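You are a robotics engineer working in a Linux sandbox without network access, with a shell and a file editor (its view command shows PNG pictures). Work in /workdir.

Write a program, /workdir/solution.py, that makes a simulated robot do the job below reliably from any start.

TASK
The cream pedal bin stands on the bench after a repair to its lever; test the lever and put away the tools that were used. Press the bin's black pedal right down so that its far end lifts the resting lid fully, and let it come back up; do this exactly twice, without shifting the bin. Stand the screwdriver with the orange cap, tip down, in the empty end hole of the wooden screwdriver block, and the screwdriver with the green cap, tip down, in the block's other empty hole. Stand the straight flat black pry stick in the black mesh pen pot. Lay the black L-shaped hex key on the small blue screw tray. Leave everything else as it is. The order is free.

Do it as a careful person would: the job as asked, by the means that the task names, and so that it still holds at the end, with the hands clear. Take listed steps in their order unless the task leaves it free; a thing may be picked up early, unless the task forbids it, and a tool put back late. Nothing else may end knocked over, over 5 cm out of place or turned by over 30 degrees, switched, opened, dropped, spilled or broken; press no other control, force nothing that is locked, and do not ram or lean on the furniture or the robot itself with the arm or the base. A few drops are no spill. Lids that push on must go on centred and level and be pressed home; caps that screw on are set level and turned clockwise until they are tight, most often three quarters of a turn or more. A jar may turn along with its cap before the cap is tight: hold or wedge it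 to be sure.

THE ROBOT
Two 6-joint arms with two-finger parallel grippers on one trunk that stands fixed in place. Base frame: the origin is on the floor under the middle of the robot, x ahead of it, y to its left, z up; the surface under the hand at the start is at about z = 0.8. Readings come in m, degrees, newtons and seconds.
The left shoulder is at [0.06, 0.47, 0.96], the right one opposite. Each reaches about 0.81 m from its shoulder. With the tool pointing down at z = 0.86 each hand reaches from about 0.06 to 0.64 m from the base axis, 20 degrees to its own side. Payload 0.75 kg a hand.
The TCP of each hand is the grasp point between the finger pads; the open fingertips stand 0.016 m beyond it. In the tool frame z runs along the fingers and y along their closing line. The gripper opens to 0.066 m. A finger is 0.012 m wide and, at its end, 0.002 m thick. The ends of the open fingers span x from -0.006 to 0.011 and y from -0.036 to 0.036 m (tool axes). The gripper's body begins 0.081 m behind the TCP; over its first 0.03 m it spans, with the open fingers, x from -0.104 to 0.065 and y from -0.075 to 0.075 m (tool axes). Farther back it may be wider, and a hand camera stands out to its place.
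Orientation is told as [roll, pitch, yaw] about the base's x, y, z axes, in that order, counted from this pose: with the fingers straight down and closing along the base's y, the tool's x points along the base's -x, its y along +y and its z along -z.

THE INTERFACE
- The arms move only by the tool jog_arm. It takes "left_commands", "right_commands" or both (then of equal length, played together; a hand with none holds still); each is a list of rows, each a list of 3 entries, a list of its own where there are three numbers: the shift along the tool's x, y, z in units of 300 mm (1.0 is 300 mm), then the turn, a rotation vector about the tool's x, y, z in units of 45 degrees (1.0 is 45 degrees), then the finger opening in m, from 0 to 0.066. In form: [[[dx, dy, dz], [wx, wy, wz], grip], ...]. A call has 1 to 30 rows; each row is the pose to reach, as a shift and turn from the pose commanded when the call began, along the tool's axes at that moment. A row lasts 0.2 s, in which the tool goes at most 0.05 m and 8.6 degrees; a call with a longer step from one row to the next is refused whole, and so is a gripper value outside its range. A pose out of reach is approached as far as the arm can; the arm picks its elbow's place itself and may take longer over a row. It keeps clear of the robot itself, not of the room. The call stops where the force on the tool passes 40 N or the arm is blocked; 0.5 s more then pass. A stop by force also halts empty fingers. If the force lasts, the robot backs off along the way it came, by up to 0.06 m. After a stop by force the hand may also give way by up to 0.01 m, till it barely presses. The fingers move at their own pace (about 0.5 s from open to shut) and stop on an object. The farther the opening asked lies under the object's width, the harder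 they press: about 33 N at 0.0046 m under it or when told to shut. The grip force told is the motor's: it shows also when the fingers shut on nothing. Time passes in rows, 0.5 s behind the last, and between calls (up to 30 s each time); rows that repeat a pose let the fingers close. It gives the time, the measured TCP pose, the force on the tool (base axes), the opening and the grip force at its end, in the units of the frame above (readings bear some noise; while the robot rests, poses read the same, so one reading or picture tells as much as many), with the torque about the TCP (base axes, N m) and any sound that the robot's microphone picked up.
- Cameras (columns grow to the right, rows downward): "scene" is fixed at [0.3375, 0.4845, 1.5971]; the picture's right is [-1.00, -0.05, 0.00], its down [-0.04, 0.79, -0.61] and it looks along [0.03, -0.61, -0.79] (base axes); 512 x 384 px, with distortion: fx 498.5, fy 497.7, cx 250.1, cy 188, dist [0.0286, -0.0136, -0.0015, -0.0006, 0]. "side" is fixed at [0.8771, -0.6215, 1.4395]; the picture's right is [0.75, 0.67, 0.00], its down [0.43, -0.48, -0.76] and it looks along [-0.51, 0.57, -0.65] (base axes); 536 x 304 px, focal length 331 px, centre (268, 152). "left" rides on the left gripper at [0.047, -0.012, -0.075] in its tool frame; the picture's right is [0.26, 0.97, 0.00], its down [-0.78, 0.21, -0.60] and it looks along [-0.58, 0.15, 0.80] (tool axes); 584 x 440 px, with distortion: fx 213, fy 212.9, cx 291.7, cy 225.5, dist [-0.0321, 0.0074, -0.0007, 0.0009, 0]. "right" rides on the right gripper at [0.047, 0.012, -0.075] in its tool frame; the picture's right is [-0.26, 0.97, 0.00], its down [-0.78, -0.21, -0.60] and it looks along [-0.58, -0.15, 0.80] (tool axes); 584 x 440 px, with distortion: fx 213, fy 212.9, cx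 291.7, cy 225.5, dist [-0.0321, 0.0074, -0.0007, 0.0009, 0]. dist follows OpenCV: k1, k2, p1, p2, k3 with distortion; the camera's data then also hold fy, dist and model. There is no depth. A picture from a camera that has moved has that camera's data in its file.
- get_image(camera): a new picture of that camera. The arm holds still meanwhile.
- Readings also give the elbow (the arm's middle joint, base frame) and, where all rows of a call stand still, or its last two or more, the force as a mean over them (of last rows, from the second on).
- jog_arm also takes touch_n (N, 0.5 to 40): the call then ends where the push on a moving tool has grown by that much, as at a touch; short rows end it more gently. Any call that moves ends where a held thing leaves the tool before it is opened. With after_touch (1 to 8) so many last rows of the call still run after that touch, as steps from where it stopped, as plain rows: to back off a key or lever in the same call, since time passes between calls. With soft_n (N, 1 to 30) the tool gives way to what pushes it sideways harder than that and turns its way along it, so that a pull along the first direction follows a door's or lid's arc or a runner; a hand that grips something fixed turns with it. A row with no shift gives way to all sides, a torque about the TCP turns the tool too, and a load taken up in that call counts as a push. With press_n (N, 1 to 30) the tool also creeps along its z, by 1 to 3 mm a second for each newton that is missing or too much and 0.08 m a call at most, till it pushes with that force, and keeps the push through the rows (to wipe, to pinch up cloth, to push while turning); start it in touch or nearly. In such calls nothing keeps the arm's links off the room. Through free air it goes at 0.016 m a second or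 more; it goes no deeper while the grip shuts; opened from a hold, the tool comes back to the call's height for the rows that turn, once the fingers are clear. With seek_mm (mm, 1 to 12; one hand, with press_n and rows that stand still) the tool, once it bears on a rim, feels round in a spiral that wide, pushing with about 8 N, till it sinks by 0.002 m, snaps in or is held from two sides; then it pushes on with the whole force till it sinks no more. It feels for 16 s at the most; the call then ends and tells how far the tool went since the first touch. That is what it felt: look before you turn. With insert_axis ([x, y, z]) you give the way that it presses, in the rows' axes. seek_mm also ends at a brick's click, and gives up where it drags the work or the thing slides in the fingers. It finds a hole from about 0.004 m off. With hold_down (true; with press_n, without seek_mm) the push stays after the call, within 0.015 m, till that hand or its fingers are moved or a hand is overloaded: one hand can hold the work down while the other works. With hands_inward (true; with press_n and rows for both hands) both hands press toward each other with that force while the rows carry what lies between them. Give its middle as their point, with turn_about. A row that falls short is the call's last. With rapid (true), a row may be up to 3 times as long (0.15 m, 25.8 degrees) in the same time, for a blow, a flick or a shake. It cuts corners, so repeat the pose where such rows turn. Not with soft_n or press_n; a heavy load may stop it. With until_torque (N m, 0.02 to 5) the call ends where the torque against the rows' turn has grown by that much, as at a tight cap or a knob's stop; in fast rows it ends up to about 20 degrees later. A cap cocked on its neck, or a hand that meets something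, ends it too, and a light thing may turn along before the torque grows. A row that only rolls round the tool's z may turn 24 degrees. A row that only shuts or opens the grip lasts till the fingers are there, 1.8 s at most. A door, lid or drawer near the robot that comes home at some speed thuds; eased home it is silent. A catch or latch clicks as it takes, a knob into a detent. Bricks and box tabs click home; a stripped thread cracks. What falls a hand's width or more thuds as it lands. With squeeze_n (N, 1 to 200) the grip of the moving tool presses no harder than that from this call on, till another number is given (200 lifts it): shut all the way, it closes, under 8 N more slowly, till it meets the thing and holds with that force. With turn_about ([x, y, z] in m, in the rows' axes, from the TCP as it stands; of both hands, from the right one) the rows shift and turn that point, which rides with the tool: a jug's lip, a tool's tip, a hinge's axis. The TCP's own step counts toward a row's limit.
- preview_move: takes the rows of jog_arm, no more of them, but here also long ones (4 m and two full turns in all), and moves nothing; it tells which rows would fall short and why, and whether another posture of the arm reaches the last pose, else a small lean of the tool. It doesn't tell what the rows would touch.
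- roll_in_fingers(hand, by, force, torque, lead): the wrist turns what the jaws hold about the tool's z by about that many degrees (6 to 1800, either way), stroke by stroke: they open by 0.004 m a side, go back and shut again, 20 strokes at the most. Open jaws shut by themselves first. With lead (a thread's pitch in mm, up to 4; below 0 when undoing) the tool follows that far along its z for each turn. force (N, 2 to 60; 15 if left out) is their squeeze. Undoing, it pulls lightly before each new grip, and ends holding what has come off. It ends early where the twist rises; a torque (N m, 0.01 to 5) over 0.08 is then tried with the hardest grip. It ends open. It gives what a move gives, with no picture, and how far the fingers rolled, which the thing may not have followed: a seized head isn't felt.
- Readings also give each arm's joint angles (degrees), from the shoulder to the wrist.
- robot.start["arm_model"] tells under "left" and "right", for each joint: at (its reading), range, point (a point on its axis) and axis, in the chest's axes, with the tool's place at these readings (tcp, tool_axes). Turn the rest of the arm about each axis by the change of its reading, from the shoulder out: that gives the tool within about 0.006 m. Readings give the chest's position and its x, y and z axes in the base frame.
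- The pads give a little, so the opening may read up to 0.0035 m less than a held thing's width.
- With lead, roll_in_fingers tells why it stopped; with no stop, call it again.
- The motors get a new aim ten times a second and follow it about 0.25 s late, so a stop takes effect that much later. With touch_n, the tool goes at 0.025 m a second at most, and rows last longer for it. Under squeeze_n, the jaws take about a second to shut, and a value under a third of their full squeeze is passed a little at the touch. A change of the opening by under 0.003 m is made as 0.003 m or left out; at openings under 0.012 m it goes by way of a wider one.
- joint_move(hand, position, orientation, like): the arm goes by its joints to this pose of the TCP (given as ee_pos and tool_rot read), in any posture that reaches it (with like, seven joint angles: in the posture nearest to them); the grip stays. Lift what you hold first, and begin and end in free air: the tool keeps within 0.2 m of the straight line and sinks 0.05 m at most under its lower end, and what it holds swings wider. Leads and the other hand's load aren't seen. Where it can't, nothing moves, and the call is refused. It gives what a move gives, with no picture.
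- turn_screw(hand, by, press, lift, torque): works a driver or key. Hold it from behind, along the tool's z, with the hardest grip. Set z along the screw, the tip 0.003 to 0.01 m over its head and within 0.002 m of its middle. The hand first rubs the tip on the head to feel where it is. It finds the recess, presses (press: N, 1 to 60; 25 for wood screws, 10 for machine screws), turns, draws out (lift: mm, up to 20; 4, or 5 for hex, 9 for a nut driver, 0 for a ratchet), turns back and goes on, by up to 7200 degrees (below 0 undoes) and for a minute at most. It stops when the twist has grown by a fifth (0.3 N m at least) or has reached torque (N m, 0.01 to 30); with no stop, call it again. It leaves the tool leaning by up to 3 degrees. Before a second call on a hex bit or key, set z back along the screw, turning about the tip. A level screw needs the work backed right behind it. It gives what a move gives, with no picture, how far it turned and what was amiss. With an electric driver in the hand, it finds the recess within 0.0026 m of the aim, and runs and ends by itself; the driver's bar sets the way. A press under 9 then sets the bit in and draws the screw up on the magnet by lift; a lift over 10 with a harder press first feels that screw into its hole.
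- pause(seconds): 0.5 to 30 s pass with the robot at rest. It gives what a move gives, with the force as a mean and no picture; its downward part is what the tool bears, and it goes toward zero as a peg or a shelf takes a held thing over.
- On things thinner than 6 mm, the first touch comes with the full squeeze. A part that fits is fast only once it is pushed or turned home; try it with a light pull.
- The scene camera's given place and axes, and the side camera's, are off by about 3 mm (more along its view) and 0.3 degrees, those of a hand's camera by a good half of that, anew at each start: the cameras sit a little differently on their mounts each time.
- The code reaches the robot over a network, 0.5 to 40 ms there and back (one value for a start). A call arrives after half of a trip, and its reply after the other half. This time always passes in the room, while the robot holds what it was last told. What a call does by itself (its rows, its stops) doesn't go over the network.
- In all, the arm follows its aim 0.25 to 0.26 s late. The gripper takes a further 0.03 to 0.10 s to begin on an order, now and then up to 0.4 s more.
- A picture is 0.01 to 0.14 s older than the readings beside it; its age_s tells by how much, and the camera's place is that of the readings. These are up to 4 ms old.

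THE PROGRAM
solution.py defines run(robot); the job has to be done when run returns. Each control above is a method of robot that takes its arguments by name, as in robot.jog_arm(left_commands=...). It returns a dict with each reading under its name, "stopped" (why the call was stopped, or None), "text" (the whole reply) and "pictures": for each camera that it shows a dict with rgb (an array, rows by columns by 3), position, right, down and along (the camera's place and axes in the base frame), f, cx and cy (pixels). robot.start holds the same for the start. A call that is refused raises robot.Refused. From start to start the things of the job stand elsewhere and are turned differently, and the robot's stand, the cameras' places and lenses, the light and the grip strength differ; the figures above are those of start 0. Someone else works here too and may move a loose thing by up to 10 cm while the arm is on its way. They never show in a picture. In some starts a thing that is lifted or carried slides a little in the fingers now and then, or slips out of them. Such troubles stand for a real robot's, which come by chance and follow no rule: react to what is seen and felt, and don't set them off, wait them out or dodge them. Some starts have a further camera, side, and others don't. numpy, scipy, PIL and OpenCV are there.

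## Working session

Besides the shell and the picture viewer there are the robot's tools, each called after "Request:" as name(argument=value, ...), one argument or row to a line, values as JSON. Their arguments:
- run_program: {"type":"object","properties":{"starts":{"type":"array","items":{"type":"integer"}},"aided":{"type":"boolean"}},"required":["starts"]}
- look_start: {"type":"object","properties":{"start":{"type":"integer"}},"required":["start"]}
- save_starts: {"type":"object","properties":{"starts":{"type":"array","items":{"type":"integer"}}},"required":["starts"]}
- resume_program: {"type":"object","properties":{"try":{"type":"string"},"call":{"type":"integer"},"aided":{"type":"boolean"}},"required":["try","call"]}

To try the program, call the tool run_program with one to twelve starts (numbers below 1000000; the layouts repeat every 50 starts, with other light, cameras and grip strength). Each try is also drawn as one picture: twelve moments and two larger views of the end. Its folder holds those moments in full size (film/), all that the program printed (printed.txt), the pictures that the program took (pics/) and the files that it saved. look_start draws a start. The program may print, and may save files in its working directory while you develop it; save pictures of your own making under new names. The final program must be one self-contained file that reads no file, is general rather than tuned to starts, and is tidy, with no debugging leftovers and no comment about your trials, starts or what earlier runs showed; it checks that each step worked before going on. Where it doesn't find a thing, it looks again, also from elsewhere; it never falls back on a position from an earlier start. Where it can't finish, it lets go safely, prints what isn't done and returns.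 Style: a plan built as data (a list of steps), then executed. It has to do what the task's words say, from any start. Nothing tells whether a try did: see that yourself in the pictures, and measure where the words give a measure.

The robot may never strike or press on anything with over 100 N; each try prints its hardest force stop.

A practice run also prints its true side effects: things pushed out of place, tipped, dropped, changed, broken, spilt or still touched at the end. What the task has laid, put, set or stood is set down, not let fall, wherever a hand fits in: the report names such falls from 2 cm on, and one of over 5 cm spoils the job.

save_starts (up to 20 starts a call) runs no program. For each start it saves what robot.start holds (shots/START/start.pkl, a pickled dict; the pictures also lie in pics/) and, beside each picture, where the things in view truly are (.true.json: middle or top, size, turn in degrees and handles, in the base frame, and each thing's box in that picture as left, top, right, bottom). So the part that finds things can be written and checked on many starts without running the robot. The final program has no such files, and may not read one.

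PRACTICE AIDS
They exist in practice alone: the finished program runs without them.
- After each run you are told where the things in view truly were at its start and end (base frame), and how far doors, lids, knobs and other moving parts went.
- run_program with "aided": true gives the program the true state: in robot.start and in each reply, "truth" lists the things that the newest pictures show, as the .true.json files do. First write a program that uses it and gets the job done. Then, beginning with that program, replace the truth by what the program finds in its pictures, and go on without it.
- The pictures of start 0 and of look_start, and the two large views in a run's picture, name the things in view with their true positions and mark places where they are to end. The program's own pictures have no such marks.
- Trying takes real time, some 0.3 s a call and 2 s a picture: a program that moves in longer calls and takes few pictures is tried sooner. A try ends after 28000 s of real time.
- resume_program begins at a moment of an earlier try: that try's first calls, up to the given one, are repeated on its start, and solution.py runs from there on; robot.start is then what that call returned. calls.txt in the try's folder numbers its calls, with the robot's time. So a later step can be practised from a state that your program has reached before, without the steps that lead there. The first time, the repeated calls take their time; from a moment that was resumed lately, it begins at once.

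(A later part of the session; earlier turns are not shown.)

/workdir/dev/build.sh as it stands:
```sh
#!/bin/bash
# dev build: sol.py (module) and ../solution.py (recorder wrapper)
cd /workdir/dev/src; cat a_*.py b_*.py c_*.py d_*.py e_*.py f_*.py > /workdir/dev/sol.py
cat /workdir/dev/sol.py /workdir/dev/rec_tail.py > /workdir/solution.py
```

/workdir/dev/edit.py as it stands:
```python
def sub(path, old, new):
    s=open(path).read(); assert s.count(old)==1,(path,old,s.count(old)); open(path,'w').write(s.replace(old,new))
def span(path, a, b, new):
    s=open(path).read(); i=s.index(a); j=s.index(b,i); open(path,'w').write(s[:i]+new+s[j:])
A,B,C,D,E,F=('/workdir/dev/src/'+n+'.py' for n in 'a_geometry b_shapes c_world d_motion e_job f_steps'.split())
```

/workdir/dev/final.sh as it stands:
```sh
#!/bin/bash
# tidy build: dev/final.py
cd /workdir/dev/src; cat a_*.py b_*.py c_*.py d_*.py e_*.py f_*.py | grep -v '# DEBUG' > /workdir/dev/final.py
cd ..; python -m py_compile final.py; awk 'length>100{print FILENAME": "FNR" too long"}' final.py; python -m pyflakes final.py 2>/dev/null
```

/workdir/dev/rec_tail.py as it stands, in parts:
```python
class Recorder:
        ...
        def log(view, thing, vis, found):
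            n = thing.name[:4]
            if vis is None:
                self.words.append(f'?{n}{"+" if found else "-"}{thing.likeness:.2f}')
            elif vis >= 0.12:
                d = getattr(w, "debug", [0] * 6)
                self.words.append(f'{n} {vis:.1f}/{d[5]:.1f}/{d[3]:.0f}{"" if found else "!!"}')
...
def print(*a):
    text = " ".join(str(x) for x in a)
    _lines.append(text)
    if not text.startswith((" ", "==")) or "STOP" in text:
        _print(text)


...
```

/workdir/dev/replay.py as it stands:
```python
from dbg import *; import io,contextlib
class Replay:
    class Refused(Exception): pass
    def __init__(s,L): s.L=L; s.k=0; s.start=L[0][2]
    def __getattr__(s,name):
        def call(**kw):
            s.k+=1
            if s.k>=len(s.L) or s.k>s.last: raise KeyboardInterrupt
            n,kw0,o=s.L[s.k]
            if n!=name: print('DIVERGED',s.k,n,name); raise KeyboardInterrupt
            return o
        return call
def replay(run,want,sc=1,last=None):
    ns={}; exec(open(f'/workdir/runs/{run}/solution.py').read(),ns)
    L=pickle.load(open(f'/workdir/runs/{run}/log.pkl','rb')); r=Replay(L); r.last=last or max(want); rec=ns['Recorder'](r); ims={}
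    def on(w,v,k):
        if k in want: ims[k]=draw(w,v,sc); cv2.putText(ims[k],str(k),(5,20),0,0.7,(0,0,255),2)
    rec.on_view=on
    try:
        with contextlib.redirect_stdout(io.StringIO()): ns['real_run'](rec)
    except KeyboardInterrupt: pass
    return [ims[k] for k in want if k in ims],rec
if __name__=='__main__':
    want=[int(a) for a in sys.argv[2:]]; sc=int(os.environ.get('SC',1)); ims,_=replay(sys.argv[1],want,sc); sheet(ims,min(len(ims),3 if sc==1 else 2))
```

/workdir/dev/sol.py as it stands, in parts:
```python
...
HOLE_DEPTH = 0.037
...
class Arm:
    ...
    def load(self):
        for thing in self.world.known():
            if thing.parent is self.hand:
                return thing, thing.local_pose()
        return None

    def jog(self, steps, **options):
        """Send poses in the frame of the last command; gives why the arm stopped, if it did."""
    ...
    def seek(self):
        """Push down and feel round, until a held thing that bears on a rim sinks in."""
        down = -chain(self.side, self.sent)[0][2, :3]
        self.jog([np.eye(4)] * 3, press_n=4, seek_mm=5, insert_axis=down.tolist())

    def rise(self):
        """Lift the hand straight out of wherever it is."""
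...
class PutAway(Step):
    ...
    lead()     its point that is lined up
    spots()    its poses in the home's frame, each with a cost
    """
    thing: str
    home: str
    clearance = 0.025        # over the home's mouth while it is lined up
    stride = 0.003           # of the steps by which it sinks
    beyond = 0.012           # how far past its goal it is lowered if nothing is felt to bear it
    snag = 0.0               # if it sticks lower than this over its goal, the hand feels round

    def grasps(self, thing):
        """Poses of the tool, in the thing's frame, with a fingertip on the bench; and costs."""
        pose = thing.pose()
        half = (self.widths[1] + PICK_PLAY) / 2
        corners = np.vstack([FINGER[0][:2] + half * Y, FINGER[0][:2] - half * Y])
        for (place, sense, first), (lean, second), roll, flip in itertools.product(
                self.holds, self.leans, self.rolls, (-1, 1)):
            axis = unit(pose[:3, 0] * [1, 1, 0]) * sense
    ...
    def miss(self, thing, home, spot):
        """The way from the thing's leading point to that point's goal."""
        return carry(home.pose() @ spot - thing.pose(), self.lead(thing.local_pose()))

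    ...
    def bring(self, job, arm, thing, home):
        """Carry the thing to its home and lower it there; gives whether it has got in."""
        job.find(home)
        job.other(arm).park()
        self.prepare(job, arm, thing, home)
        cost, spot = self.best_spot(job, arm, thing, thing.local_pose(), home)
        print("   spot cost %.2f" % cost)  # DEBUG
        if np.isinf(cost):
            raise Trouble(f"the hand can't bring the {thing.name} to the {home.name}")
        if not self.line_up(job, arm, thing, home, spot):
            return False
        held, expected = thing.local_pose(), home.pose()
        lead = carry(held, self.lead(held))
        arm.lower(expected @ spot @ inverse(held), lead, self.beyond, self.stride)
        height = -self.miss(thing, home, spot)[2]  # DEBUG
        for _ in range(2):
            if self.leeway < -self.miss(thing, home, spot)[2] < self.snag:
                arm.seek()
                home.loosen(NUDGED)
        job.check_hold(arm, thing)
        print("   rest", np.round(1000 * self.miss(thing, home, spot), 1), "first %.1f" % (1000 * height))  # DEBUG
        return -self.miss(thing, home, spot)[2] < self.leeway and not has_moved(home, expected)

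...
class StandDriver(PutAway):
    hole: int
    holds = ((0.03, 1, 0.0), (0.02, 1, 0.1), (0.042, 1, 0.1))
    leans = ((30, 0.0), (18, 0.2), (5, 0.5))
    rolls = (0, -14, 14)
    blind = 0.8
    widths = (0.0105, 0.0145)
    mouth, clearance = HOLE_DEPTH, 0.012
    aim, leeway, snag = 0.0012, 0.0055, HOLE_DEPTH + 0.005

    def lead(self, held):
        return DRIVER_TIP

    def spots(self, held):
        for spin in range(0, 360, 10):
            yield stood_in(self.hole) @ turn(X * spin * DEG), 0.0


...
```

View /workdir/dev/s0.png

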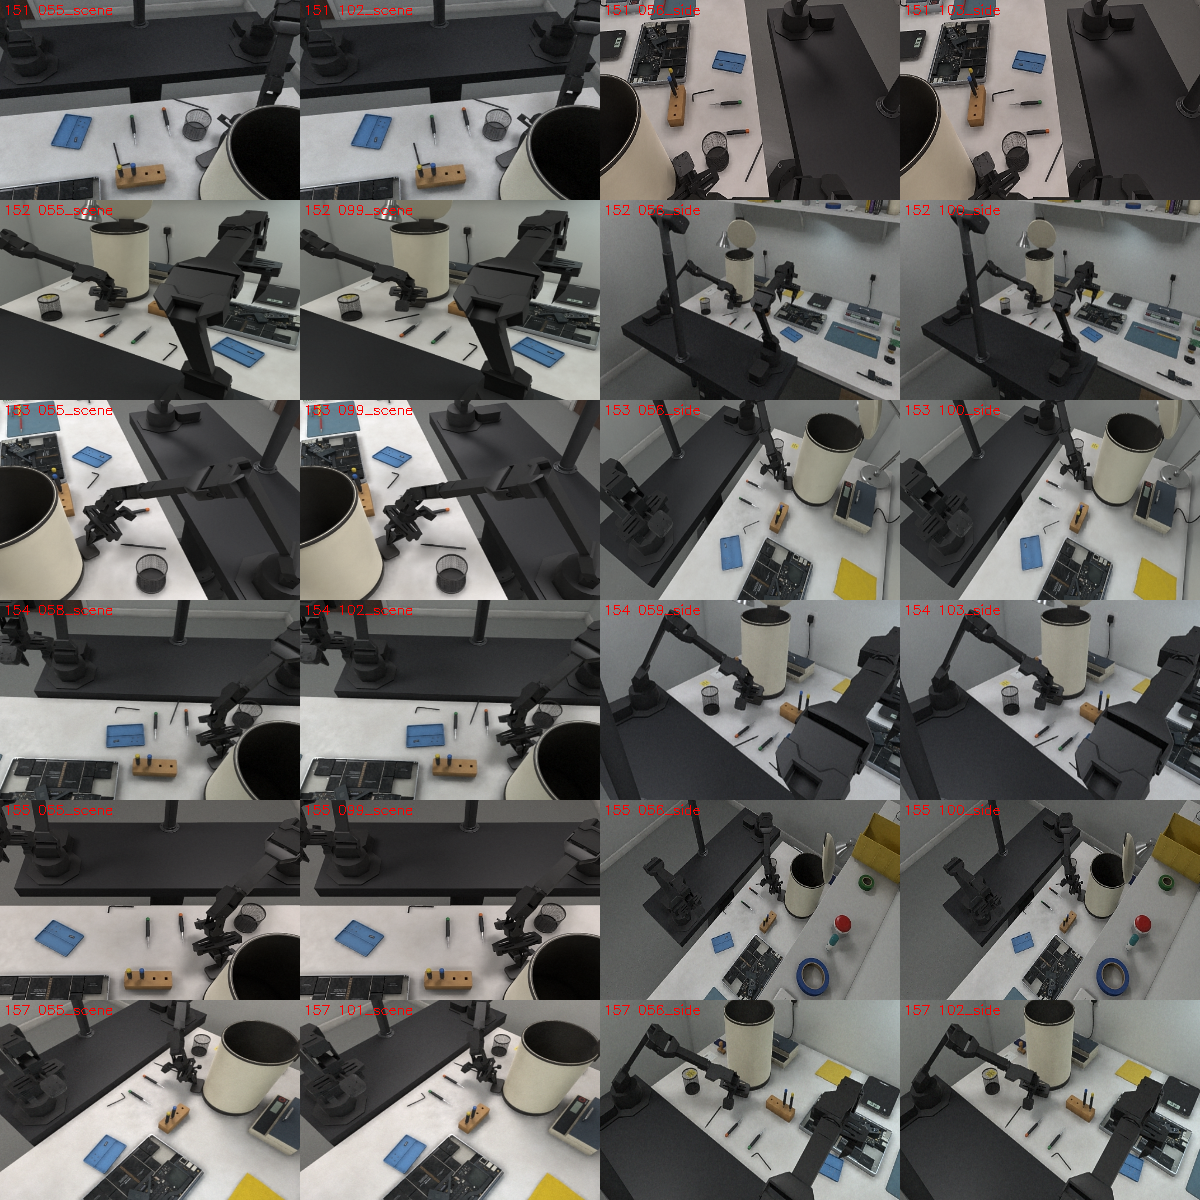

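```bash
cd /workdir/dev; sed -n '186,252p' ../runs/018_start154/debug.txt | grep -E "low|settle|STOP|rest|miss" | cut -c1-150; echo ......; sed -n '252,271p' ../runs/018_start154/debug.txt | cut -c1-150;  grep -n -A200 "stand the orange" ../runs/018_start154/debug.txt | tail -n +150 | grep -v -E "^[0-9]+-   \[" | cut -c1-150 | sed -n '1,5p'; awk '/stand the orange/{c++} c==2' ../runs/018_start154/debug.txt | grep -v "^   \[" | cut -c1-130
```

```text
      settle [ -1.5   4.5 -24.5] [-0.11 -0.25 -0.24  0.72 -0.72 -0.82]
      settle [0.5 0.5 0.1] [-0.35 -0.15 -0.38 -0.01 -0.3  -0.28]
      settle [ 0.1 -0.4 -2. ] [-0.34 -0.42 -0.27 -0.26 -0.34 -0.22]
   miss [  2.1  -1.2 -51.6]
      settle [0.3 0.8 2.3] [-0.37 -0.13 -0.3   0.13 -0.17 -0.67]
      settle [0.1 0.7 0.1] [-0.42 -0.05 -0.65 -0.46 -0.54 -0.05]
   miss [  1.4   0.2 -49. ]
      settle [-0.3 -1.4  0.2] [-0.27 -0.21 -0.21  0.13 -0.38 -0.73]
      settle [-0.2 -0.8  1.2] [-0.2  -0.19 -0.31 -0.13 -0.84 -0.13]
      settle [-1.2  2.1 -2.8] [-0.35 -0.01 -0.82 -0.35 -0.36  0.08]
      settle [ 1.2 -1.2  1.9] [-0.4  -0.06 -0.28 -0.02  0.04 -0.46]
      settle [ 0.1 -0.6  1.4] [-0.32 -0.04 -0.38 -0.32 -0.48 -0.05]
   miss [ -0.2  -0.2 -47.5]
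      low [ 0.6 -0.3 -1. ] trail 2.0 [-0.6  0.4  5.4]
      low [ 0.6 -0.1 -3. ] trail 3.0 [ 2.1 -3.2  5.6]
      low [ 0.6  0.4 -6. ] trail 3.0 [ 3.  -3.1  5.5]
      low [ 0.6  0.7 -8.9] trail 3.1 [-4.5  7.1  6.5]
      low [ 0.9  0.  -8.9] trail 6.1 [-1.7  1.6  6.9]
      low [ 1.5 -0.4 -8.9] trail 9.1 [-4.6  5.2  9.2]
   STOP stopped in row 3 (left hand): it sank and bears again, or is held from two sides; the commanded pose is now the measured one
   STOP stopped in row 3 (left hand): it sank and bears again, or is held from two sides; the commanded pose is now the measured one
   rest [-2.6  1.7 -8.1] first 38.5
      settle [  3.6   3.7 -22.2] [-0.18 -0.56  0.28 -0.02 -0.43  0.66]
      settle [-1.  -0.4  0.7] [-0.06 -0.5   0.29  0.1  -0.46  0.4 ]
      settle [-0.6 -0.1 -1.1] [ 0.01 -0.58  0.33  0.22 -0.43  0.19]
   miss [  2.   -0.5 -48.3]
      settle [-1.   0.5  0.6] [ 0.04 -0.32 -0.15 -0.03 -0.59  0.6 ]
      settle [ 1.3 -1.4  0.9] [ 0.02 -0.57  0.58  0.36 -0.35  0.07]
      settle [-0.3  1.9  0.7] [-0.06 -0.19 -0.12  0.05 -0.64  0.63]
      settle [-1.3 -0.6 -3. ] [ 0.07 -0.45 -0.03  0.13 -0.46  0.3 ]
      settle [ 0.5 -0.   1.7] [ 0.03 -0.31  0.11  0.42 -0.29  0.11]
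   miss [ -0.9   1.  -47.8]
      settle [ 0.3 -0.6  1.3] [-0.02 -0.25  0.07  0.13 -0.39  0.54]
   miss [  3.7  -1.7 -47.8]
      settle [ 1.1  0.9 -1.3] [-0.13 -0.43  0.13 -0.   -0.46  0.51]
      settle [-1.2 -0.   1.6] [-0.09 -0.03 -0.21  0.01 -0.2   0.5 ]
      settle [ 1.5  1.  -3.3] [-0.21 -0.48  0.2   0.28 -0.03 -0.04]
      settle [-0.3 -1.7  3. ] [-0.17 -0.29  0.22  0.01 -0.08  0.38]
      settle [-0.4 -1.3 -0.6] [-0.05 -0.54  0.52  0.07 -0.16  0.23]
      settle [ 0.2  1.5 -0.9] [-0.11 -0.5   0.27  0.09 -0.36  0.38]
   miss [ -0.8   2.  -49.5]
      low [ 0.7  0.4 -2. ] trail 1.0 [-7.6 11.4  5.9]
      low [ 0.7  0.8 -5.9] trail 0.1 [-6.9 12.4  5.2]
      low [  1.1   0.9 -10. ] trail -1.0 [-8.3 12.9  5.7]
      low [  1.4   0.8 -11.2] trail 0.8 [-9.1 14.   7.7]
      low [  1.8   0.6 -11.3] trail 3.7 [-8.8 12.8  8.4]
   rest [ -2.8   5.4 -38.4] first 38.3
......
== stand the pry stick in the pen pot
      settle [ 0.7 -0.  -1.6] [ 0.15 -0.39  0.81  0.1  -0.13  0.71]
      low [-0.   0.5 -1.8] trail 1.2 [ 1.5 -3.4  4.7]
      low [ 0.2  0.3 -5.1] trail 0.9 [ 0.3 -3.2  5.5]
      low [ 0.2  0.4 -7.7] trail 1.3 [ 1.  -3.3  5.2]
      low [  0.4   0.6 -10.1] trail 1.9 [ 1.5 -2.8  4.9]
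      low [  0.6   1.  -13.4] trail 1.6 [-0.2  1.2  5.5]
      low [  0.7   1.  -16.1] trail 1.9 [ 2.  -2.8  4.2]
      low [  0.4   1.  -19.6] trail 1.4 [ 1.4 -2.3  4.8]
      low [  0.5   0.6 -22.4] trail 1.6 [ 2.4 -2.9  5.2]
      low [  0.7   0.1 -24.8] trail 2.2 [ 0.4 -0.7  6.5]
      low [  0.7   0.1 -28.1] trail 1.9 [ 1.5 -2.5  5.8]
      low [  0.4   0.2 -31. ] trail 2.0 [ 1.2 -3.3  6.8]
      low [  0.2   0.5 -33.3] trail 2.7 [ 1.1 -2.5  6.3]
      low [  0.3   0.4 -37.6] trail 1.4 [ 1.  -3.3  6.5]
      low [  0.5  -0.1 -38.8] trail 3.2 [ 0.8 -1.6  7.9]
      low [  0.4  -0.2 -40.6] trail 4.4 [ 0.5 -2.5  8.5]
      low [  0.5  -0.4 -42.5] trail 5.5 [ 1.6 -4.1 13. ]
      low [  0.6  -0.4 -42.6] trail 8.4 [ 2.1 -6.7 17.4]
   grasp cost 0.83 left [ 0. -0. -1.] [1. 0. 0.] [0.043 0.    0.014]
312-      low [ -0.6   1.1 -43.5] trail -1.8 [1.7 1.2 5. ]
313-      low [ -0.6   1.1 -45.7] trail -1.2 [2.3 0.4 5.8]
314-      low [ -0.4   1.1 -48.8] trail -1.5 [2.3 1.2 5. ]
315-      low [ -0.8   0.9 -50.3] trail -0.2 [1.5 0.6 5.3]
316-      low [  0.2   0.7 -54.2] trail -1.3 [1.5 0.5 4.8]
Trouble while trying to stand the orange screwdriver in the end hole: the left arm fell short.
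== stand the pry stick in the pen pot
      settle [ 0.7 -0.  -1.6] [ 0.15 -0.39  0.81  0.1  -0.13  0.71]
      low [-0.   0.5 -1.8] trail 1.2 [ 1.5 -3.4  4.7]
      low [ 0.2  0.3 -5.1] trail 0.9 [ 0.3 -3.2  5.5]
      low [ 0.2  0.4 -7.7] trail 1.3 [ 1.  -3.3  5.2]
      low [  0.4   0.6 -10.1] trail 1.9 [ 1.5 -2.8  4.9]
      low [  0.6   1.  -13.4] trail 1.6 [-0.2  1.2  5.5]
      low [  0.7   1.  -16.1] trail 1.9 [ 2.  -2.8  4.2]
      low [  0.4   1.  -19.6] trail 1.4 [ 1.4 -2.3  4.8]
      low [  0.5   0.6 -22.4] trail 1.6 [ 2.4 -2.9  5.2]
      low [  0.7   0.1 -24.8] trail 2.2 [ 0.4 -0.7  6.5]
      low [  0.7   0.1 -28.1] trail 1.9 [ 1.5 -2.5  5.8]
      low [  0.4   0.2 -31. ] trail 2.0 [ 1.2 -3.3  6.8]
      low [  0.2   0.5 -33.3] trail 2.7 [ 1.1 -2.5  6.3]
      low [  0.3   0.4 -37.6] trail 1.4 [ 1.  -3.3  6.5]
      low [  0.5  -0.1 -38.8] trail 3.2 [ 0.8 -1.6  7.9]
      low [  0.4  -0.2 -40.6] trail 4.4 [ 0.5 -2.5  8.5]
      low [  0.5  -0.4 -42.5] trail 5.5 [ 1.6 -4.1 13. ]
      low [  0.6  -0.4 -42.6] trail 8.4 [ 2.1 -6.7 17.4]
   grasp cost 0.83 left [ 0. -0. -1.] [1. 0. 0.] [0.043 0.    0.014]
      settle [ 1.3  1.8 -4.3] [ 0.25 -0.46  0.01 -0.02 -0.24  0.43]
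      settle [ 1.8 -0.9  2.1] [ 0.06 -0.37  0.24  0.14 -0.2   0.16]
      settle [-0.1  0.1 -1.6] [ 0.07 -0.65  0.47  0.1  -0.36  0.14]
      low [-0.2  0.7 -6.2] trail -3.2 [-5.1  9.7  3.3]
      low [ 0.   0.3 -8.3] trail -2.3 [-3.1  7.8  2.9]
      low [ 0.4 -0.9 -9.9] trail -0.9 [ 0.6 -1.2  4.4]
      low [  0.5  -0.4 -12.5] trail -0.5 [-1.8  2.4  4.4]
      low [  0.4  -0.  -15.8] trail -0.8 [ 1.5 -5.2  4.4]
      low [  0.8  -0.6 -17.7] trail 0.3 [ 0.5 -3.4  4.4]
      low [  0.9  -0.8 -20.1] trail 0.9 [ 1.9 -5.2  8.3]
      low [  0.9  -1.  -20.1] trail 3.9 [  5.3 -12.9  12.8]
      low [  0.9  -1.1 -20.1] trail 6.9 [  5.3 -11.7  14. ]
   grip 0.0048 height -0.5
   spot cost 0.46
   doubt 9.9 False True
   doubt 2.2 True True
      settle [ 0.2  1.1 -5.1] [-0.19  0.66 -0.08  0.04  0.88 -0.01]
      settle [-1.3 -0.1 -0.1] [-0.09  0.86 -0.35  0.14  1.08  0.23]
   miss [  -1.3    0.1 -123.3]
      low [-0.1  1.  -3.1] trail -0.4 [ 0.7 -0.4  3.6]
      low [ 0.8  0.7 -5.9] trail -0.3 [1.  0.8 5.8]
      low [  1.    0.9 -10.3] trail -2.0 [1.5 1.2 5.3]
      low [ -0.1   1.1 -12.9] trail -1.7 [1.  0.1 5.5]
      low [ -0.7   1.3 -15.1] trail -1.2 [ 1.9 -0.1  4.1]
      low [ -1.4   1.3 -17. ] trail -0.3 [1.7 0.2 5.5]
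      low [ -1.8   1.3 -19.7] trail -0.3 [ 1.6 -0.7  4.4]
      low [ -0.8   1.  -23. ] trail -0.7 [1.7 0.5 6.4]
      low [ -2.3   1.3 -25.6] trail -0.6 [1.4 0.3 6. ]
      low [ -0.9   0.7 -28.5] trail -0.7 [1.3 0.3 4.9]
      low [ -1.    0.8 -31.2] trail -0.5 [1.9 0.5 6.4]
      low [ -1.3   0.8 -34.9] trail -1.5 [ 3.  -0.4  4.4]
      low [ -0.1   1.3 -37.1] trail -1.0 [2.1 0.5 4.7]
      low [  0.2   1.  -40.7] trail -1.7 [2.3 1.3 5.1]
      low [ -0.6   1.1 -43.5] trail -1.8 [1.7 1.2 5. ]
      low [ -0.6   1.1 -45.7] trail -1.2 [2.3 0.4 5.8]
      low [ -0.4   1.1 -48.8] trail -1.5 [2.3 1.2 5. ]
      low [ -0.8   0.9 -50.3] trail -0.2 [1.5 0.6 5.3]
      low [  0.2   0.7 -54.2] trail -1.3 [1.5 0.5 4.8]
      low [ -0.6   0.7 -56.9] trail -1.3 [ 1.7 -0.2  4.9]
      low [ -0.5   0.8 -59.8] trail -1.4 [1.8 0.4 5.9]
      low [ -0.8   0.8 -61.9] trail -0.6 [ 2.  -0.9  5.6]
      low [ -1.9   1.4 -64.6] trail -0.6 [ 1.8 -0.2  5.8]
      low [ -2.3   1.8 -66.6] trail 0.2 [1.6 0.9 4.7]
      low [ -1.9   1.6 -69.8] trail -0.2 [1.6 2.1 5.1]
      low [ -2.4   1.6 -71.9] trail 0.4 [ 1.  -0.8  6. ]
      low [ -2.2   1.7 -75.4] trail -0.2 [ 3.2 -0.7  5.6]
      low [ -1.9   1.5 -78.4] trail -0.5 [ 2.2 -0.9  5.3]
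      low [ -2.    1.7 -80.6] trail 0.1 [ 3.  -0.6  4.6]
      low [ -2.9   1.9 -83.6] trail -0.1 [ 2.1 -0.5  5.5]
      low [ -2.6   1.9 -87.7] trail -1.5 [2.2 0.1 6.3]
      low [ -2.3   1.5 -89.5] trail -0.4 [1.7 1.2 5.7]
      low [ -1.7   1.2 -92.4] trail -0.6 [3.1 0.3 5.7]
      low [ -1.8   1.  -95.3] trail -0.7 [2.8 1.1 5.6]
      low [ -1.9   1.2 -98.6] trail -1.2 [0.5 0.7 4.7]
      low [  -1.8    2.  -101.2] trail -1.0 [2.8 1.3 5. ]
      low [  -2.1    2.  -103.1] trail -0.1 [ 1.6 -0.1  4.8]
      low [  -2.3    2.1 -106.3] trail -0.6 [2.7 0.7 5.9]
      low [  -2.5    2.1 -108.6] trail -0.0 [-0.2 -0.2  5.1]
      low [  -2.4    2.  -111.6] trail -0.3 [3.1 0.4 5.4]
      low [  -3.1    1.9 -114.8] trail -0.7 [0.7 0.3 5.1]
      low [  -2.6    1.6 -117.3] trail -0.4 [2.5 0.  4.9]
      low [  -2.2    1.5 -120.6] trail -0.9 [0.4 1.3 5. ]
      low [  -2.     0.1 -121.3] trail 1.2 [-0.8  0.2  9.6]
      low [  -2.2   -1.4 -121.8] trail 3.4 [ 1.5 -0.5 11. ]
   rest [ 1.1  1.3 -1.3] first 1.4
   after True [-0.004  -0.008   0.0709] [-0.17 -0.33  0.93]
```

```bash
cd /workdir/dev; python - <<'EOF'
import pickle,numpy as np
np.set_printoptions(suppress=True,linewidth=200,precision=4)
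L=pickle.load(open('../runs/018_start154/log.pkl','rb'))
for k in list(range(277,288))+list(range(340,350)):
    n,kw,o=L[k]
    print(k,n,len(kw.get('left_commands',[])),o['left_ee_pos'],o['left_tool_rot'],o['left_ft_force'],o['left_joint angles'] if 'left_joint angles' in o else '', (o['text'][-330:] if 'seek_mm' in kw else ''), (o['text'][:300] if k in (343,344,345) else ''))
EOF
```

```text
277 jog_arm 1 [0.5123, -0.0252, 0.9504] [-38.5, -82.5, 11.0] [-0.6, 0.4, 5.4] [55.5, 41.6, 0.0, 83.7, -132.5, 39.0, 147.4]  
278 jog_arm 1 [0.5121, -0.0247, 0.9483] [-39.6, -82.6, 12.2] [2.1, -3.2, 5.6] [55.5, 41.9, 0.0, 83.8, -132.9, 39.4, 148.0]  
279 jog_arm 1 [0.5121, -0.024, 0.9453] [-39.8, -82.6, 12.5] [3.0, -3.1, 5.5] [55.5, 42.2, 0.0, 84.1, -133.3, 39.9, 148.5]  
280 jog_arm 1 [0.512, -0.0238, 0.9425] [-39.2, -82.7, 11.9] [-4.5, 7.1, 6.5] [55.5, 42.5, 0.0, 84.1, -133.6, 40.1, 148.8]  
281 jog_arm 1 [0.512, -0.0241, 0.9424] [-40.7, -82.9, 13.3] [-1.7, 1.6, 6.9] [55.5, 42.6, 0.0, 84.1, -134.0, 40.4, 149.2]  
282 jog_arm 1 [0.5121, -0.0241, 0.9423] [-42.9, -83.2, 15.5] [-4.6, 5.2, 9.2] [55.5, 42.8, 0.0, 84.1, -134.5, 40.9, 149.6]  
283 jog_arm 1 [0.5121, -0.0239, 0.9423] [-42.7, -83.2, 15.4] [1.3, -0.5, 1.5] [55.6, 42.8, 0.0, 84.1, -134.3, 40.9, 149.5]  
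284 jog_arm 3 [0.5094, -0.0312, 0.9364] [-34.2, -84.2, 7.2] [-0.1, -1.4, 0.6] [56.4, 44.3, 0.0, 82.5, -133.0, 41.7, 147.2] ut the tool's z of: [320.0, -20.0]
the left tool went since the first touch: [-0.0029, -0.007, -0.0054]
chest position: [0.0, 0.0002, 0.9599]
chest axes: [[1.0, 0.0, 0.0], [0.0, 1.0, 0.0], [0.0, 0.0, 1.0]]
stopped in row 3 (left hand): it sank and bears again, or is held from two sides; the commanded pose is now the measured one 
285 jog_arm 3 [0.5187, -0.0275, 0.9093] [-55.2, -85.4, 27.7] [-1.2, 1.2, 0.9] [55.2, 48.8, 0.0, 81.5, -139.3, 45.2, 153.9]  tool's z of: [330.0, -20.0]
the left tool went since the first touch: [0.0088, 0.0031, -0.0276]
chest position: [0.0, 0.0002, 0.9599]
chest axes: [[1.0, 0.0, 0.0001], [0.0, 1.0, 0.0], [-0.0001, 0.0, 1.0]]
stopped in row 3 (left hand): it sank and bears again, or is held from two sides; the commanded pose is now the measured one Traceback (most recent call last):
  File "<stdin>", line 6, in <module>
KeyError: 'left_ee_pos'
```

```bash
cd /workdir/dev; python - <<'EOF'
import pickle,numpy as np
np.set_printoptions(suppress=True,linewidth=200,precision=4)
L=pickle.load(open('../runs/018_start154/log.pkl','rb'))
for k in list(range(339,348)):
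    n,kw,o=L[k]
    if 'left_ee_pos' in o: print(k,n,len(kw.get('left_commands',[])),o['left_ee_pos'],o['left_tool_rot'],o['left_ft_force'],o['left_joint angles'], [l for l in o['text'].split('\n') if not l.startswith(('left_','right_','chest','clock'))])
    else: print(k,n)
EOF
awk '/== stand the orange/{c++} c==2' ../runs/018_start154/debug.txt | grep -v -E "^   \[|low" | cut -c1-130; python replay.py 018_start154 252 276 286 341
```

```text
339 jog_arm 3 [0.5126, -0.0244, 0.9378] [-142.7, -82.1, 124.0] [1.4, -8.6, 8.3] [58.5, 51.1, 0.0, 77.3, -131.1, 58.1, 148.3] ["left joints allow a turn about the tool's z of: [320.0, -20.0]", 'the left tool went since the first touch: [-0.0023, 0.0024, -0.0027]']
340 jog_arm 3 [0.5091, -0.0212, 0.9356] [-144.6, -82.1, 121.7] [3.1, -12.2, 6.6] [57.3, 49.4, 0.0, 81.6, -137.6, 57.1, 153.7] ["left joints allow a turn about the tool's z of: [320.0, -20.0]", 'the left tool went since the first touch: [-0.0038, 0.003, -0.003]']
341 get_image
342 jog_arm 9 [0.5072, 0.001, 0.9442] [-103.1, -88.9, 80.3] [6.2, -9.0, -10.1] [56.1, 42.4, 0.0, 88.9, -135.2, 51.3, 149.1] ["left joints allow a turn about the tool's z of: [320.0, -20.0]"]
343 jog_arm 6 [0.517, 0.069, 1.0081] [-82.0, -86.7, 59.6] [9.3, -11.5, -8.0] [50.0, 27.4, 0.0, 101.6, -140.0, 46.1, 153.2] ["left joints allow a turn about the tool's z of: [320.0, -20.0]"]
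344 jog_arm 5 [0.517, 0.0693, 1.0081] [-81.6, -86.7, 59.2] [8.0, -10.4, -7.5] [50.0, 27.4, 0.0, 101.7, -140.0, 46.1, 153.2] ["left joints allow a turn about the tool's z of: [320.0, -20.0]"]
345 jog_arm 20 [0.3761, 0.0273, 0.9595] [38.8, 1.3, -94.9] [-0.6, 1.8, 2.4] [66.3, 26.8, 0.0, 79.9, -40.1, 60.3, -12.6] ["left joints allow a turn about the tool's z of: [160.0, -180.0]"]
346 jog_arm 16 [0.2649, 0.0272, 0.8796] [0.6, 2.6, -176.2] [2.0, -4.6, 2.9] [66.1, 30.4, 0.0, 81.0, -2.5, 67.1, -109.2] ["left joints allow a turn about the tool's z of: [60.0, -280.0]"]
347 jog_arm 2 [0.2592, 0.0196, 0.8824] [1.9, 2.4, -176.9] [-1.3, 4.4, -1.9] [66.8, 30.4, 0.0, 80.4, -1.8, 66.6, -109.5] ["left joints allow a turn about the tool's z of: [60.0, -280.0]"]
== stand the orange screwdriver in the end hole
   grasp cost 1.91 left [ 0.09  0.   -1.  ] [ 1.   -0.    0.09] [ 0.025 -0.     0.009]
      settle [ 3.6  3.8 -1.8] [-0.58 -0.19  0.07 -0.99 -0.07  0.68]
      settle [-0.6 -0.5 -0.7] [-0.49 -0.27  0.05 -1.02  0.07  0.73]
   grip 0.0127 height 0.2
   spot cost 0.62
   doubt 5.0 True False
   doubt 0.9 True True
      settle [-1.   3.5 -2.8] [-0.09  0.32 -0.01 -0.25 -1.06 -0.72]
      settle [ 1.6  0.4 -2.2] [-0.27 -0.    0.23 -0.3  -0.91 -0.69]
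      settle [-0.4  0.6 -0.5] [-0.28  0.08 -0.07 -0.62 -0.96 -0.48]
   miss [  1.6   0.3 -50.6]
      settle [-0.1 -1.1  1.2] [-0.25  0.09  0.05 -0.61 -1.02 -0.25]
      settle [-1.3  1.1  0.5] [-0.13  0.34 -0.24 -0.33 -1.1  -0.73]
      settle [ 1.3 -1.2  0.3] [-0.2   0.11  0.14 -0.55 -1.03 -0.62]
      settle [ 0.6  0.5 -0.3] [-0.31  0.1   0.25 -0.38 -0.74 -0.91]
      settle [-1.6 -1.  -0.1] [-0.11  0.08  0.16 -0.41 -1.   -0.68]
      settle [ 0.6  1.8 -1.9] [-0.3   0.1  -0.13 -0.5  -0.91 -0.42]
   miss [  1.    2.3 -50.7]
      settle [ 0.5 -0.8  2.6] [-0.27  0.19  0.09 -0.52 -0.88 -0.76]
      settle [-1.   0.1 -1.5] [-0.29  0.24 -0.27 -0.82 -0.81 -0.19]
      settle [ 0.  -1.2  1.6] [-0.13  0.14  0.18 -0.22 -1.1  -0.62]
      settle [ 0.1 -0.1  0.5] [-0.2   0.25  0.14 -0.37 -0.78 -0.68]
   miss [  1.5   0.  -49.1]
      settle [-0.1  0.9 -1.1] [-0.2   0.2  -0.03 -0.36 -1.03 -0.56]
      settle [0.5 0.7 0.7] [-0.37  0.43 -0.2  -0.51 -0.64 -0.56]
      settle [-0.6 -0.5 -1. ] [-0.26  0.26 -0.23 -0.73 -0.92 -0.41]
      settle [ 0.8 -1.7  1. ] [-0.18 -0.02  0.47 -0.19 -0.97 -0.95]
      settle [-0.1  1.2  0.2] [-0.28  0.22 -0.03 -0.7  -0.95 -0.54]
      settle [-1.6 -1.3 -1.6] [-0.09  0.03  0.13 -0.35 -0.97 -0.69]
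   miss [ -4.   -0.1 -50.4]
   STOP stopped in row 3 (left hand): it sank and bears again, or is held from two sides; the commanded pose is now the measured o
   rest [ 7.5  4.3 -8.6] first 38.9
   spot cost 0.61
   doubt 5.0 True False
   doubt 0.9 True True
      settle [ 1.9  5.1 -3.2] [-0.11 -0.13 -0.38 -0.13 -0.45 -0.06]
      settle [ 0.8 -1.6 -0.2] [-0.06 -0.52  0.36  0.4  -0.51 -0.35]
      settle [-0.9 -0.4  0.3] [ 0.   -0.43  0.25  0.38 -0.46 -0.36]
      settle [-0.6  0.3 -0.7] [ 0.04 -0.41  0.12  0.39 -0.48 -0.38]
   miss [  0.2   0.3 -50.8]
   STOP stopped in row 3 (left hand): it sank and bears again, or is held from two sides; the commanded pose is now the measured o
   STOP stopped in row 3 (left hand): it sank and bears again, or is held from two sides; the commanded pose is now the measured o
   rest [ 4.9  1.3 -1.9] first 39.1
   after True [-0.0526 -0.0102  0.1347] [-0.01  0.03 -1.  ]
== take the hands clear
```

View /workdir/dev/s0.png

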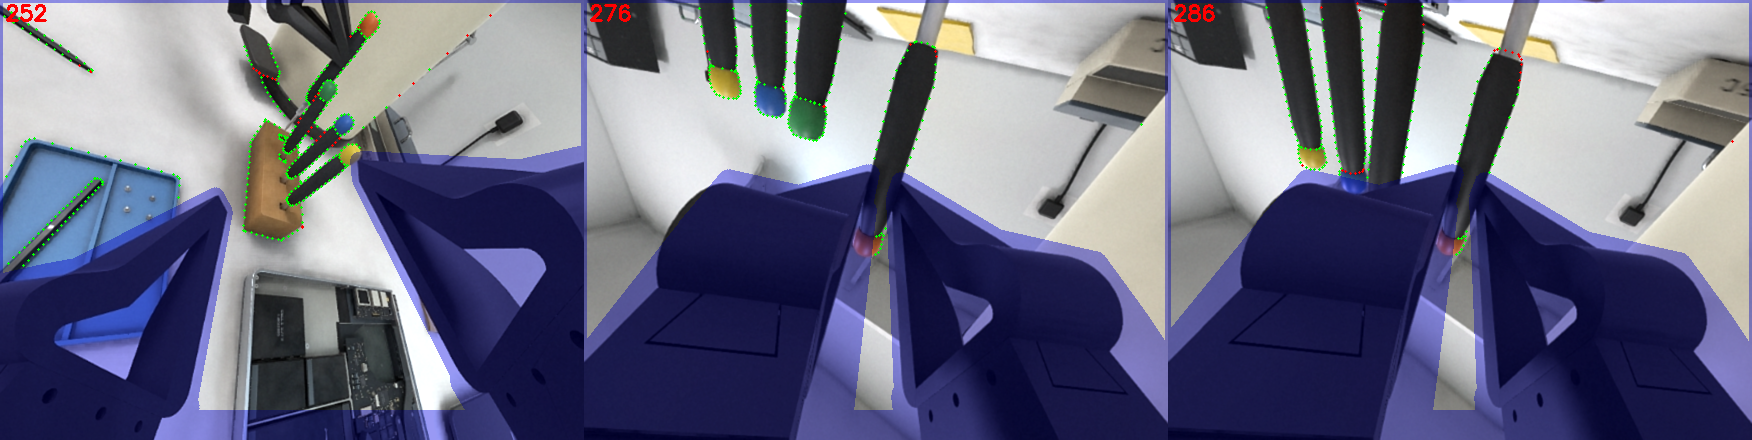

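```bash
cd /workdir/dev; python - <<'EOF'
import pickle,numpy as np
np.set_printoptions(suppress=True,linewidth=200,precision=4)
L=pickle.load(open('../runs/018_start154/log.pkl','rb'))
for k in list(range(331,346)):
    n,kw,o=L[k]
    if 'left_ee_pos' in o:
        r=kw.get('left_commands')
        print(k,o['clock'],np.array(r[-1][0])*300,np.array(r[-1][1])*45,'|',o['left_ee_pos'],o['left_ft_force'],o['left_moment'],o['left_joint angles'],o['left_elbow'],o['stopped'])
print(L[339][2]['text']); print(L[339][1])
EOF
ls ../runs/018_start154/film; sed -n '336,347p' ../runs/018_start154/calls.txt
```

```text
331 472.5 [24.6233  7.1956  3.9889] [-0.8548 -0.1614  0.8008] | [0.5129, -0.028, 0.9516] [-8.2, 14.6, 4.8] [0.14, 0.26, -0.34] [58.8, 48.7, 0.0, 76.7, -126.7, 54.3, 142.2] [0.1969, 0.2442, 1.1129] None
333 473.5 [ 2.9674  0.2477 -0.1877] [-0.0161 -0.0058  0.0092] | [0.5135, -0.0276, 0.9496] [-7.6, 11.4, 5.9] [0.13, 0.3, -0.27] [58.8, 48.9, 0.0, 76.5, -126.6, 54.4, 142.2] [0.1968, 0.2432, 1.112] None
334 474.2 [ 2.9452  0.3573 -0.4076] [-0.0177 -0.0063  0.0103] | [0.5137, -0.0274, 0.9457] [-6.9, 12.4, 5.2] [0.11, 0.43, -0.19] [58.8, 49.4, 0.0, 76.5, -126.7, 54.5, 142.4] [0.1979, 0.2419, 1.11] None
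335 474.9 [2.9895 0.1339 0.0162] [-0.0132 -0.0051  0.0071] | [0.5141, -0.0272, 0.9417] [-8.3, 12.9, 5.7] [0.14, 0.4, -0.23] [58.8, 49.9, 0.0, 76.4, -126.8, 54.8, 142.7] [0.1988, 0.241, 1.1081] None
336 475.6 [ 2.9697  0.2322 -0.1768] [-0.0148 -0.0056  0.0083] | [0.5142, -0.0272, 0.9404] [-9.1, 14.0, 7.7] [0.12, 0.42, -0.16] [58.8, 50.1, 0.0, 76.3, -127.1, 55.0, 142.9] [0.1989, 0.2401, 1.1072] None
337 476.4 [ 2.9505  0.3271 -0.3564] [-0.0165 -0.0062  0.0099] | [0.5142, -0.027, 0.9403] [-8.8, 12.8, 8.4] [0.15, 0.48, -0.21] [58.8, 50.3, 0.0, 76.2, -127.3, 55.4, 143.3] [0.1991, 0.24, 1.1059] None
338 477.1 [-2.6801 -0.2188  0.1707] [ 0.0136  0.0053 -0.0082] | [0.5142, -0.027, 0.9404] [-4.9, 8.9, 5.3] [0.05, 0.12, -0.06] [58.8, 50.3, 0.0, 76.2, -127.3, 55.4, 143.3] [0.1991, 0.24, 1.1059] None
339 494.4 [0. 0. 0.] [0. 0. 0.] | [0.5126, -0.0244, 0.9378] [1.4, -8.6, 8.3] [-0.36, -0.14, 0.3] [58.5, 51.1, 0.0, 77.3, -131.1, 58.1, 148.3] [0.201, 0.2389, 1.1019] None
340 511.1 [0. 0. 0.] [0. 0. 0.] | [0.5091, -0.0212, 0.9356] [3.1, -12.2, 6.6] [-0.51, -0.25, 0.32] [57.3, 49.4, 0.0, 81.6, -137.6, 57.1, 153.7] [0.204, 0.2461, 1.1099] None
342 513.7 [-53.9003   3.4855 -10.0893] [1.326  2.4068 0.8906] | [0.5072, 0.001, 0.9442] [6.2, -9.0, -10.1] [-0.1, -0.41, 0.14] [56.1, 42.4, 0.0, 88.9, -135.2, 51.3, 149.1] [0.1972, 0.2659, 1.1409] None
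343 515.6 [-62.4306  66.9491 -15.4028] [-0.9815  0.4597 -1.4884] | [0.517, 0.069, 1.0081] [9.3, -11.5, -8.0] [-0.12, -0.35, 0.12] [50.0, 27.4, 0.0, 101.6, -140.0, 46.1, 153.2] [0.183, 0.324, 1.1991] None
344 517.2 [ 0. -0.  0.] [0. 0. 0.] | [0.517, 0.0693, 1.0081] [8.0, -10.4, -7.5] [-0.14, -0.33, 0.11] [50.0, 27.4, 0.0, 101.7, -140.0, 46.1, 153.2] [0.183, 0.324, 1.1991] None
345 522.0 [  73.5824  -89.1092 -115.5851] [26.0576 54.7929 80.031 ] | [0.3761, 0.0273, 0.9595] [-0.6, 1.8, 2.4] [-0.15, -0.15, -0.17] [66.3, 26.8, 0.0, 79.9, -40.1, 60.3, -12.6] [0.1359, 0.298, 1.2008] None
clock: 494.4
left_ee_pos: [0.5126, -0.0244, 0.9378]
left_tool_rot: [-142.7, -82.1, 124.0]
left_ft_force: [1.4, -8.6, 8.3]
left_mean force: [-1.08, 1.17, 9.07]
left_moment: [-0.36, -0.14, 0.3]
left_gripper_width: 0.0127
left_grip_force: 32.3
left_joint angles: [58.5, 51.1, 0.0, 77.3, -131.1, 58.1, 148.3]
left_elbow: [0.201, 0.2389, 1.1019]
right_ee_pos: [0.2652, -0.4716, 1.0993]
right_tool_rot: [-0.6, -2.7, 1.2]
right_ft_force: [0.6, -0.3, 1.1]
right_mean force: [2.76, 0.05, 0.4]
right_moment: [0.02, -0.03, 0.02]
right_gripper_width: 0.066
right_grip_force: 0.0
right_joint angles: [0.0, -30.3, 0.0, 110.8, -0.6, 96.8, -1.3]
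right_elbow: [-0.0399, -0.4699, 1.2489]
left joints allow a turn about the tool's z of: [320.0, -20.0]
the left tool went since the first touch: [-0.0023, 0.0024, -0.0027]
chest position: [-0.0002, 0.0002, 0.9599]
chest axes: [[1.0, 0.0, 0.0002], [0.0, 1.0, 0.0], [-0.0002, 0.0, 1.0]]
{'left_commands': [[[0.0, 0.0, 0.0], [0.0, 0.0, 0.0], 0.0], [[0.0, 0.0, 0.0], [0.0, 0.0, 0.0], 0.0], [[0.0, 0.0, 0.0], [0.0, 0.0, 0.0], 0.0]], 'press_n': 4, 'seek_mm': 5, 'insert_axis': [0.9964408916723504, 0.060064586153561424, -0.05914215834252607]}
00_0s.png
01_41s.png
02_67s.png
03_99s.png
04_141s.png
05_200s.png
06_277s.png
07_395s.png
08_550s.png
09_643s.png
10_752s.png
11_876s.png
336 475.6 s jog_arm
337 476.4 s jog_arm
338 477.1 s jog_arm
339 494.4 s jog_arm
340 511.1 s jog_arm
341 511.1 s get_image
342 513.7 s jog_arm
343 515.6 s jog_arm
344 517.2 s jog_arm
345 522.0 s jog_arm
346 525.8 s jog_arm
347 526.8 s jog_arm
```

```bash
cd /workdir/dev; python - <<'EOF'
from edit import *
sub(D,'''        self.jog([np.eye(4)] * 3, press_n=4, seek_mm=5, insert_axis=down.tolist())
''','''        self.jog([np.eye(4)] * 3, press_n=4, seek_mm=5, insert_axis=down.tolist())
        self.sent = self.hand.read
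''')
sub(F,'''    snag = 0.0               # if it sticks lower than this over its goal, the hand feels round
''','''    snag = (0.0, 0.0)        # if it sticks between these heights over its goal, the hand feels round
''')
sub(F,'if self.leeway < -self.miss(thing, home, spot)[2] < self.snag:','if self.snag[0] < -self.miss(thing, home, spot)[2] < self.snag[1]:')
sub(F,'    aim, leeway, snag = 0.0012, 0.0055, HOLE_DEPTH + 0.005\n','    aim, leeway, snag = 0.0012, 0.013, (0.007, HOLE_DEPTH + 0.005)\n')
sub(F,'# if it sticks between these heights over its goal, the hand feels round','# the hand feels round if it sticks between these heights')
EOF
bash final.sh; bash build.sh
```

```text
(no output)
```

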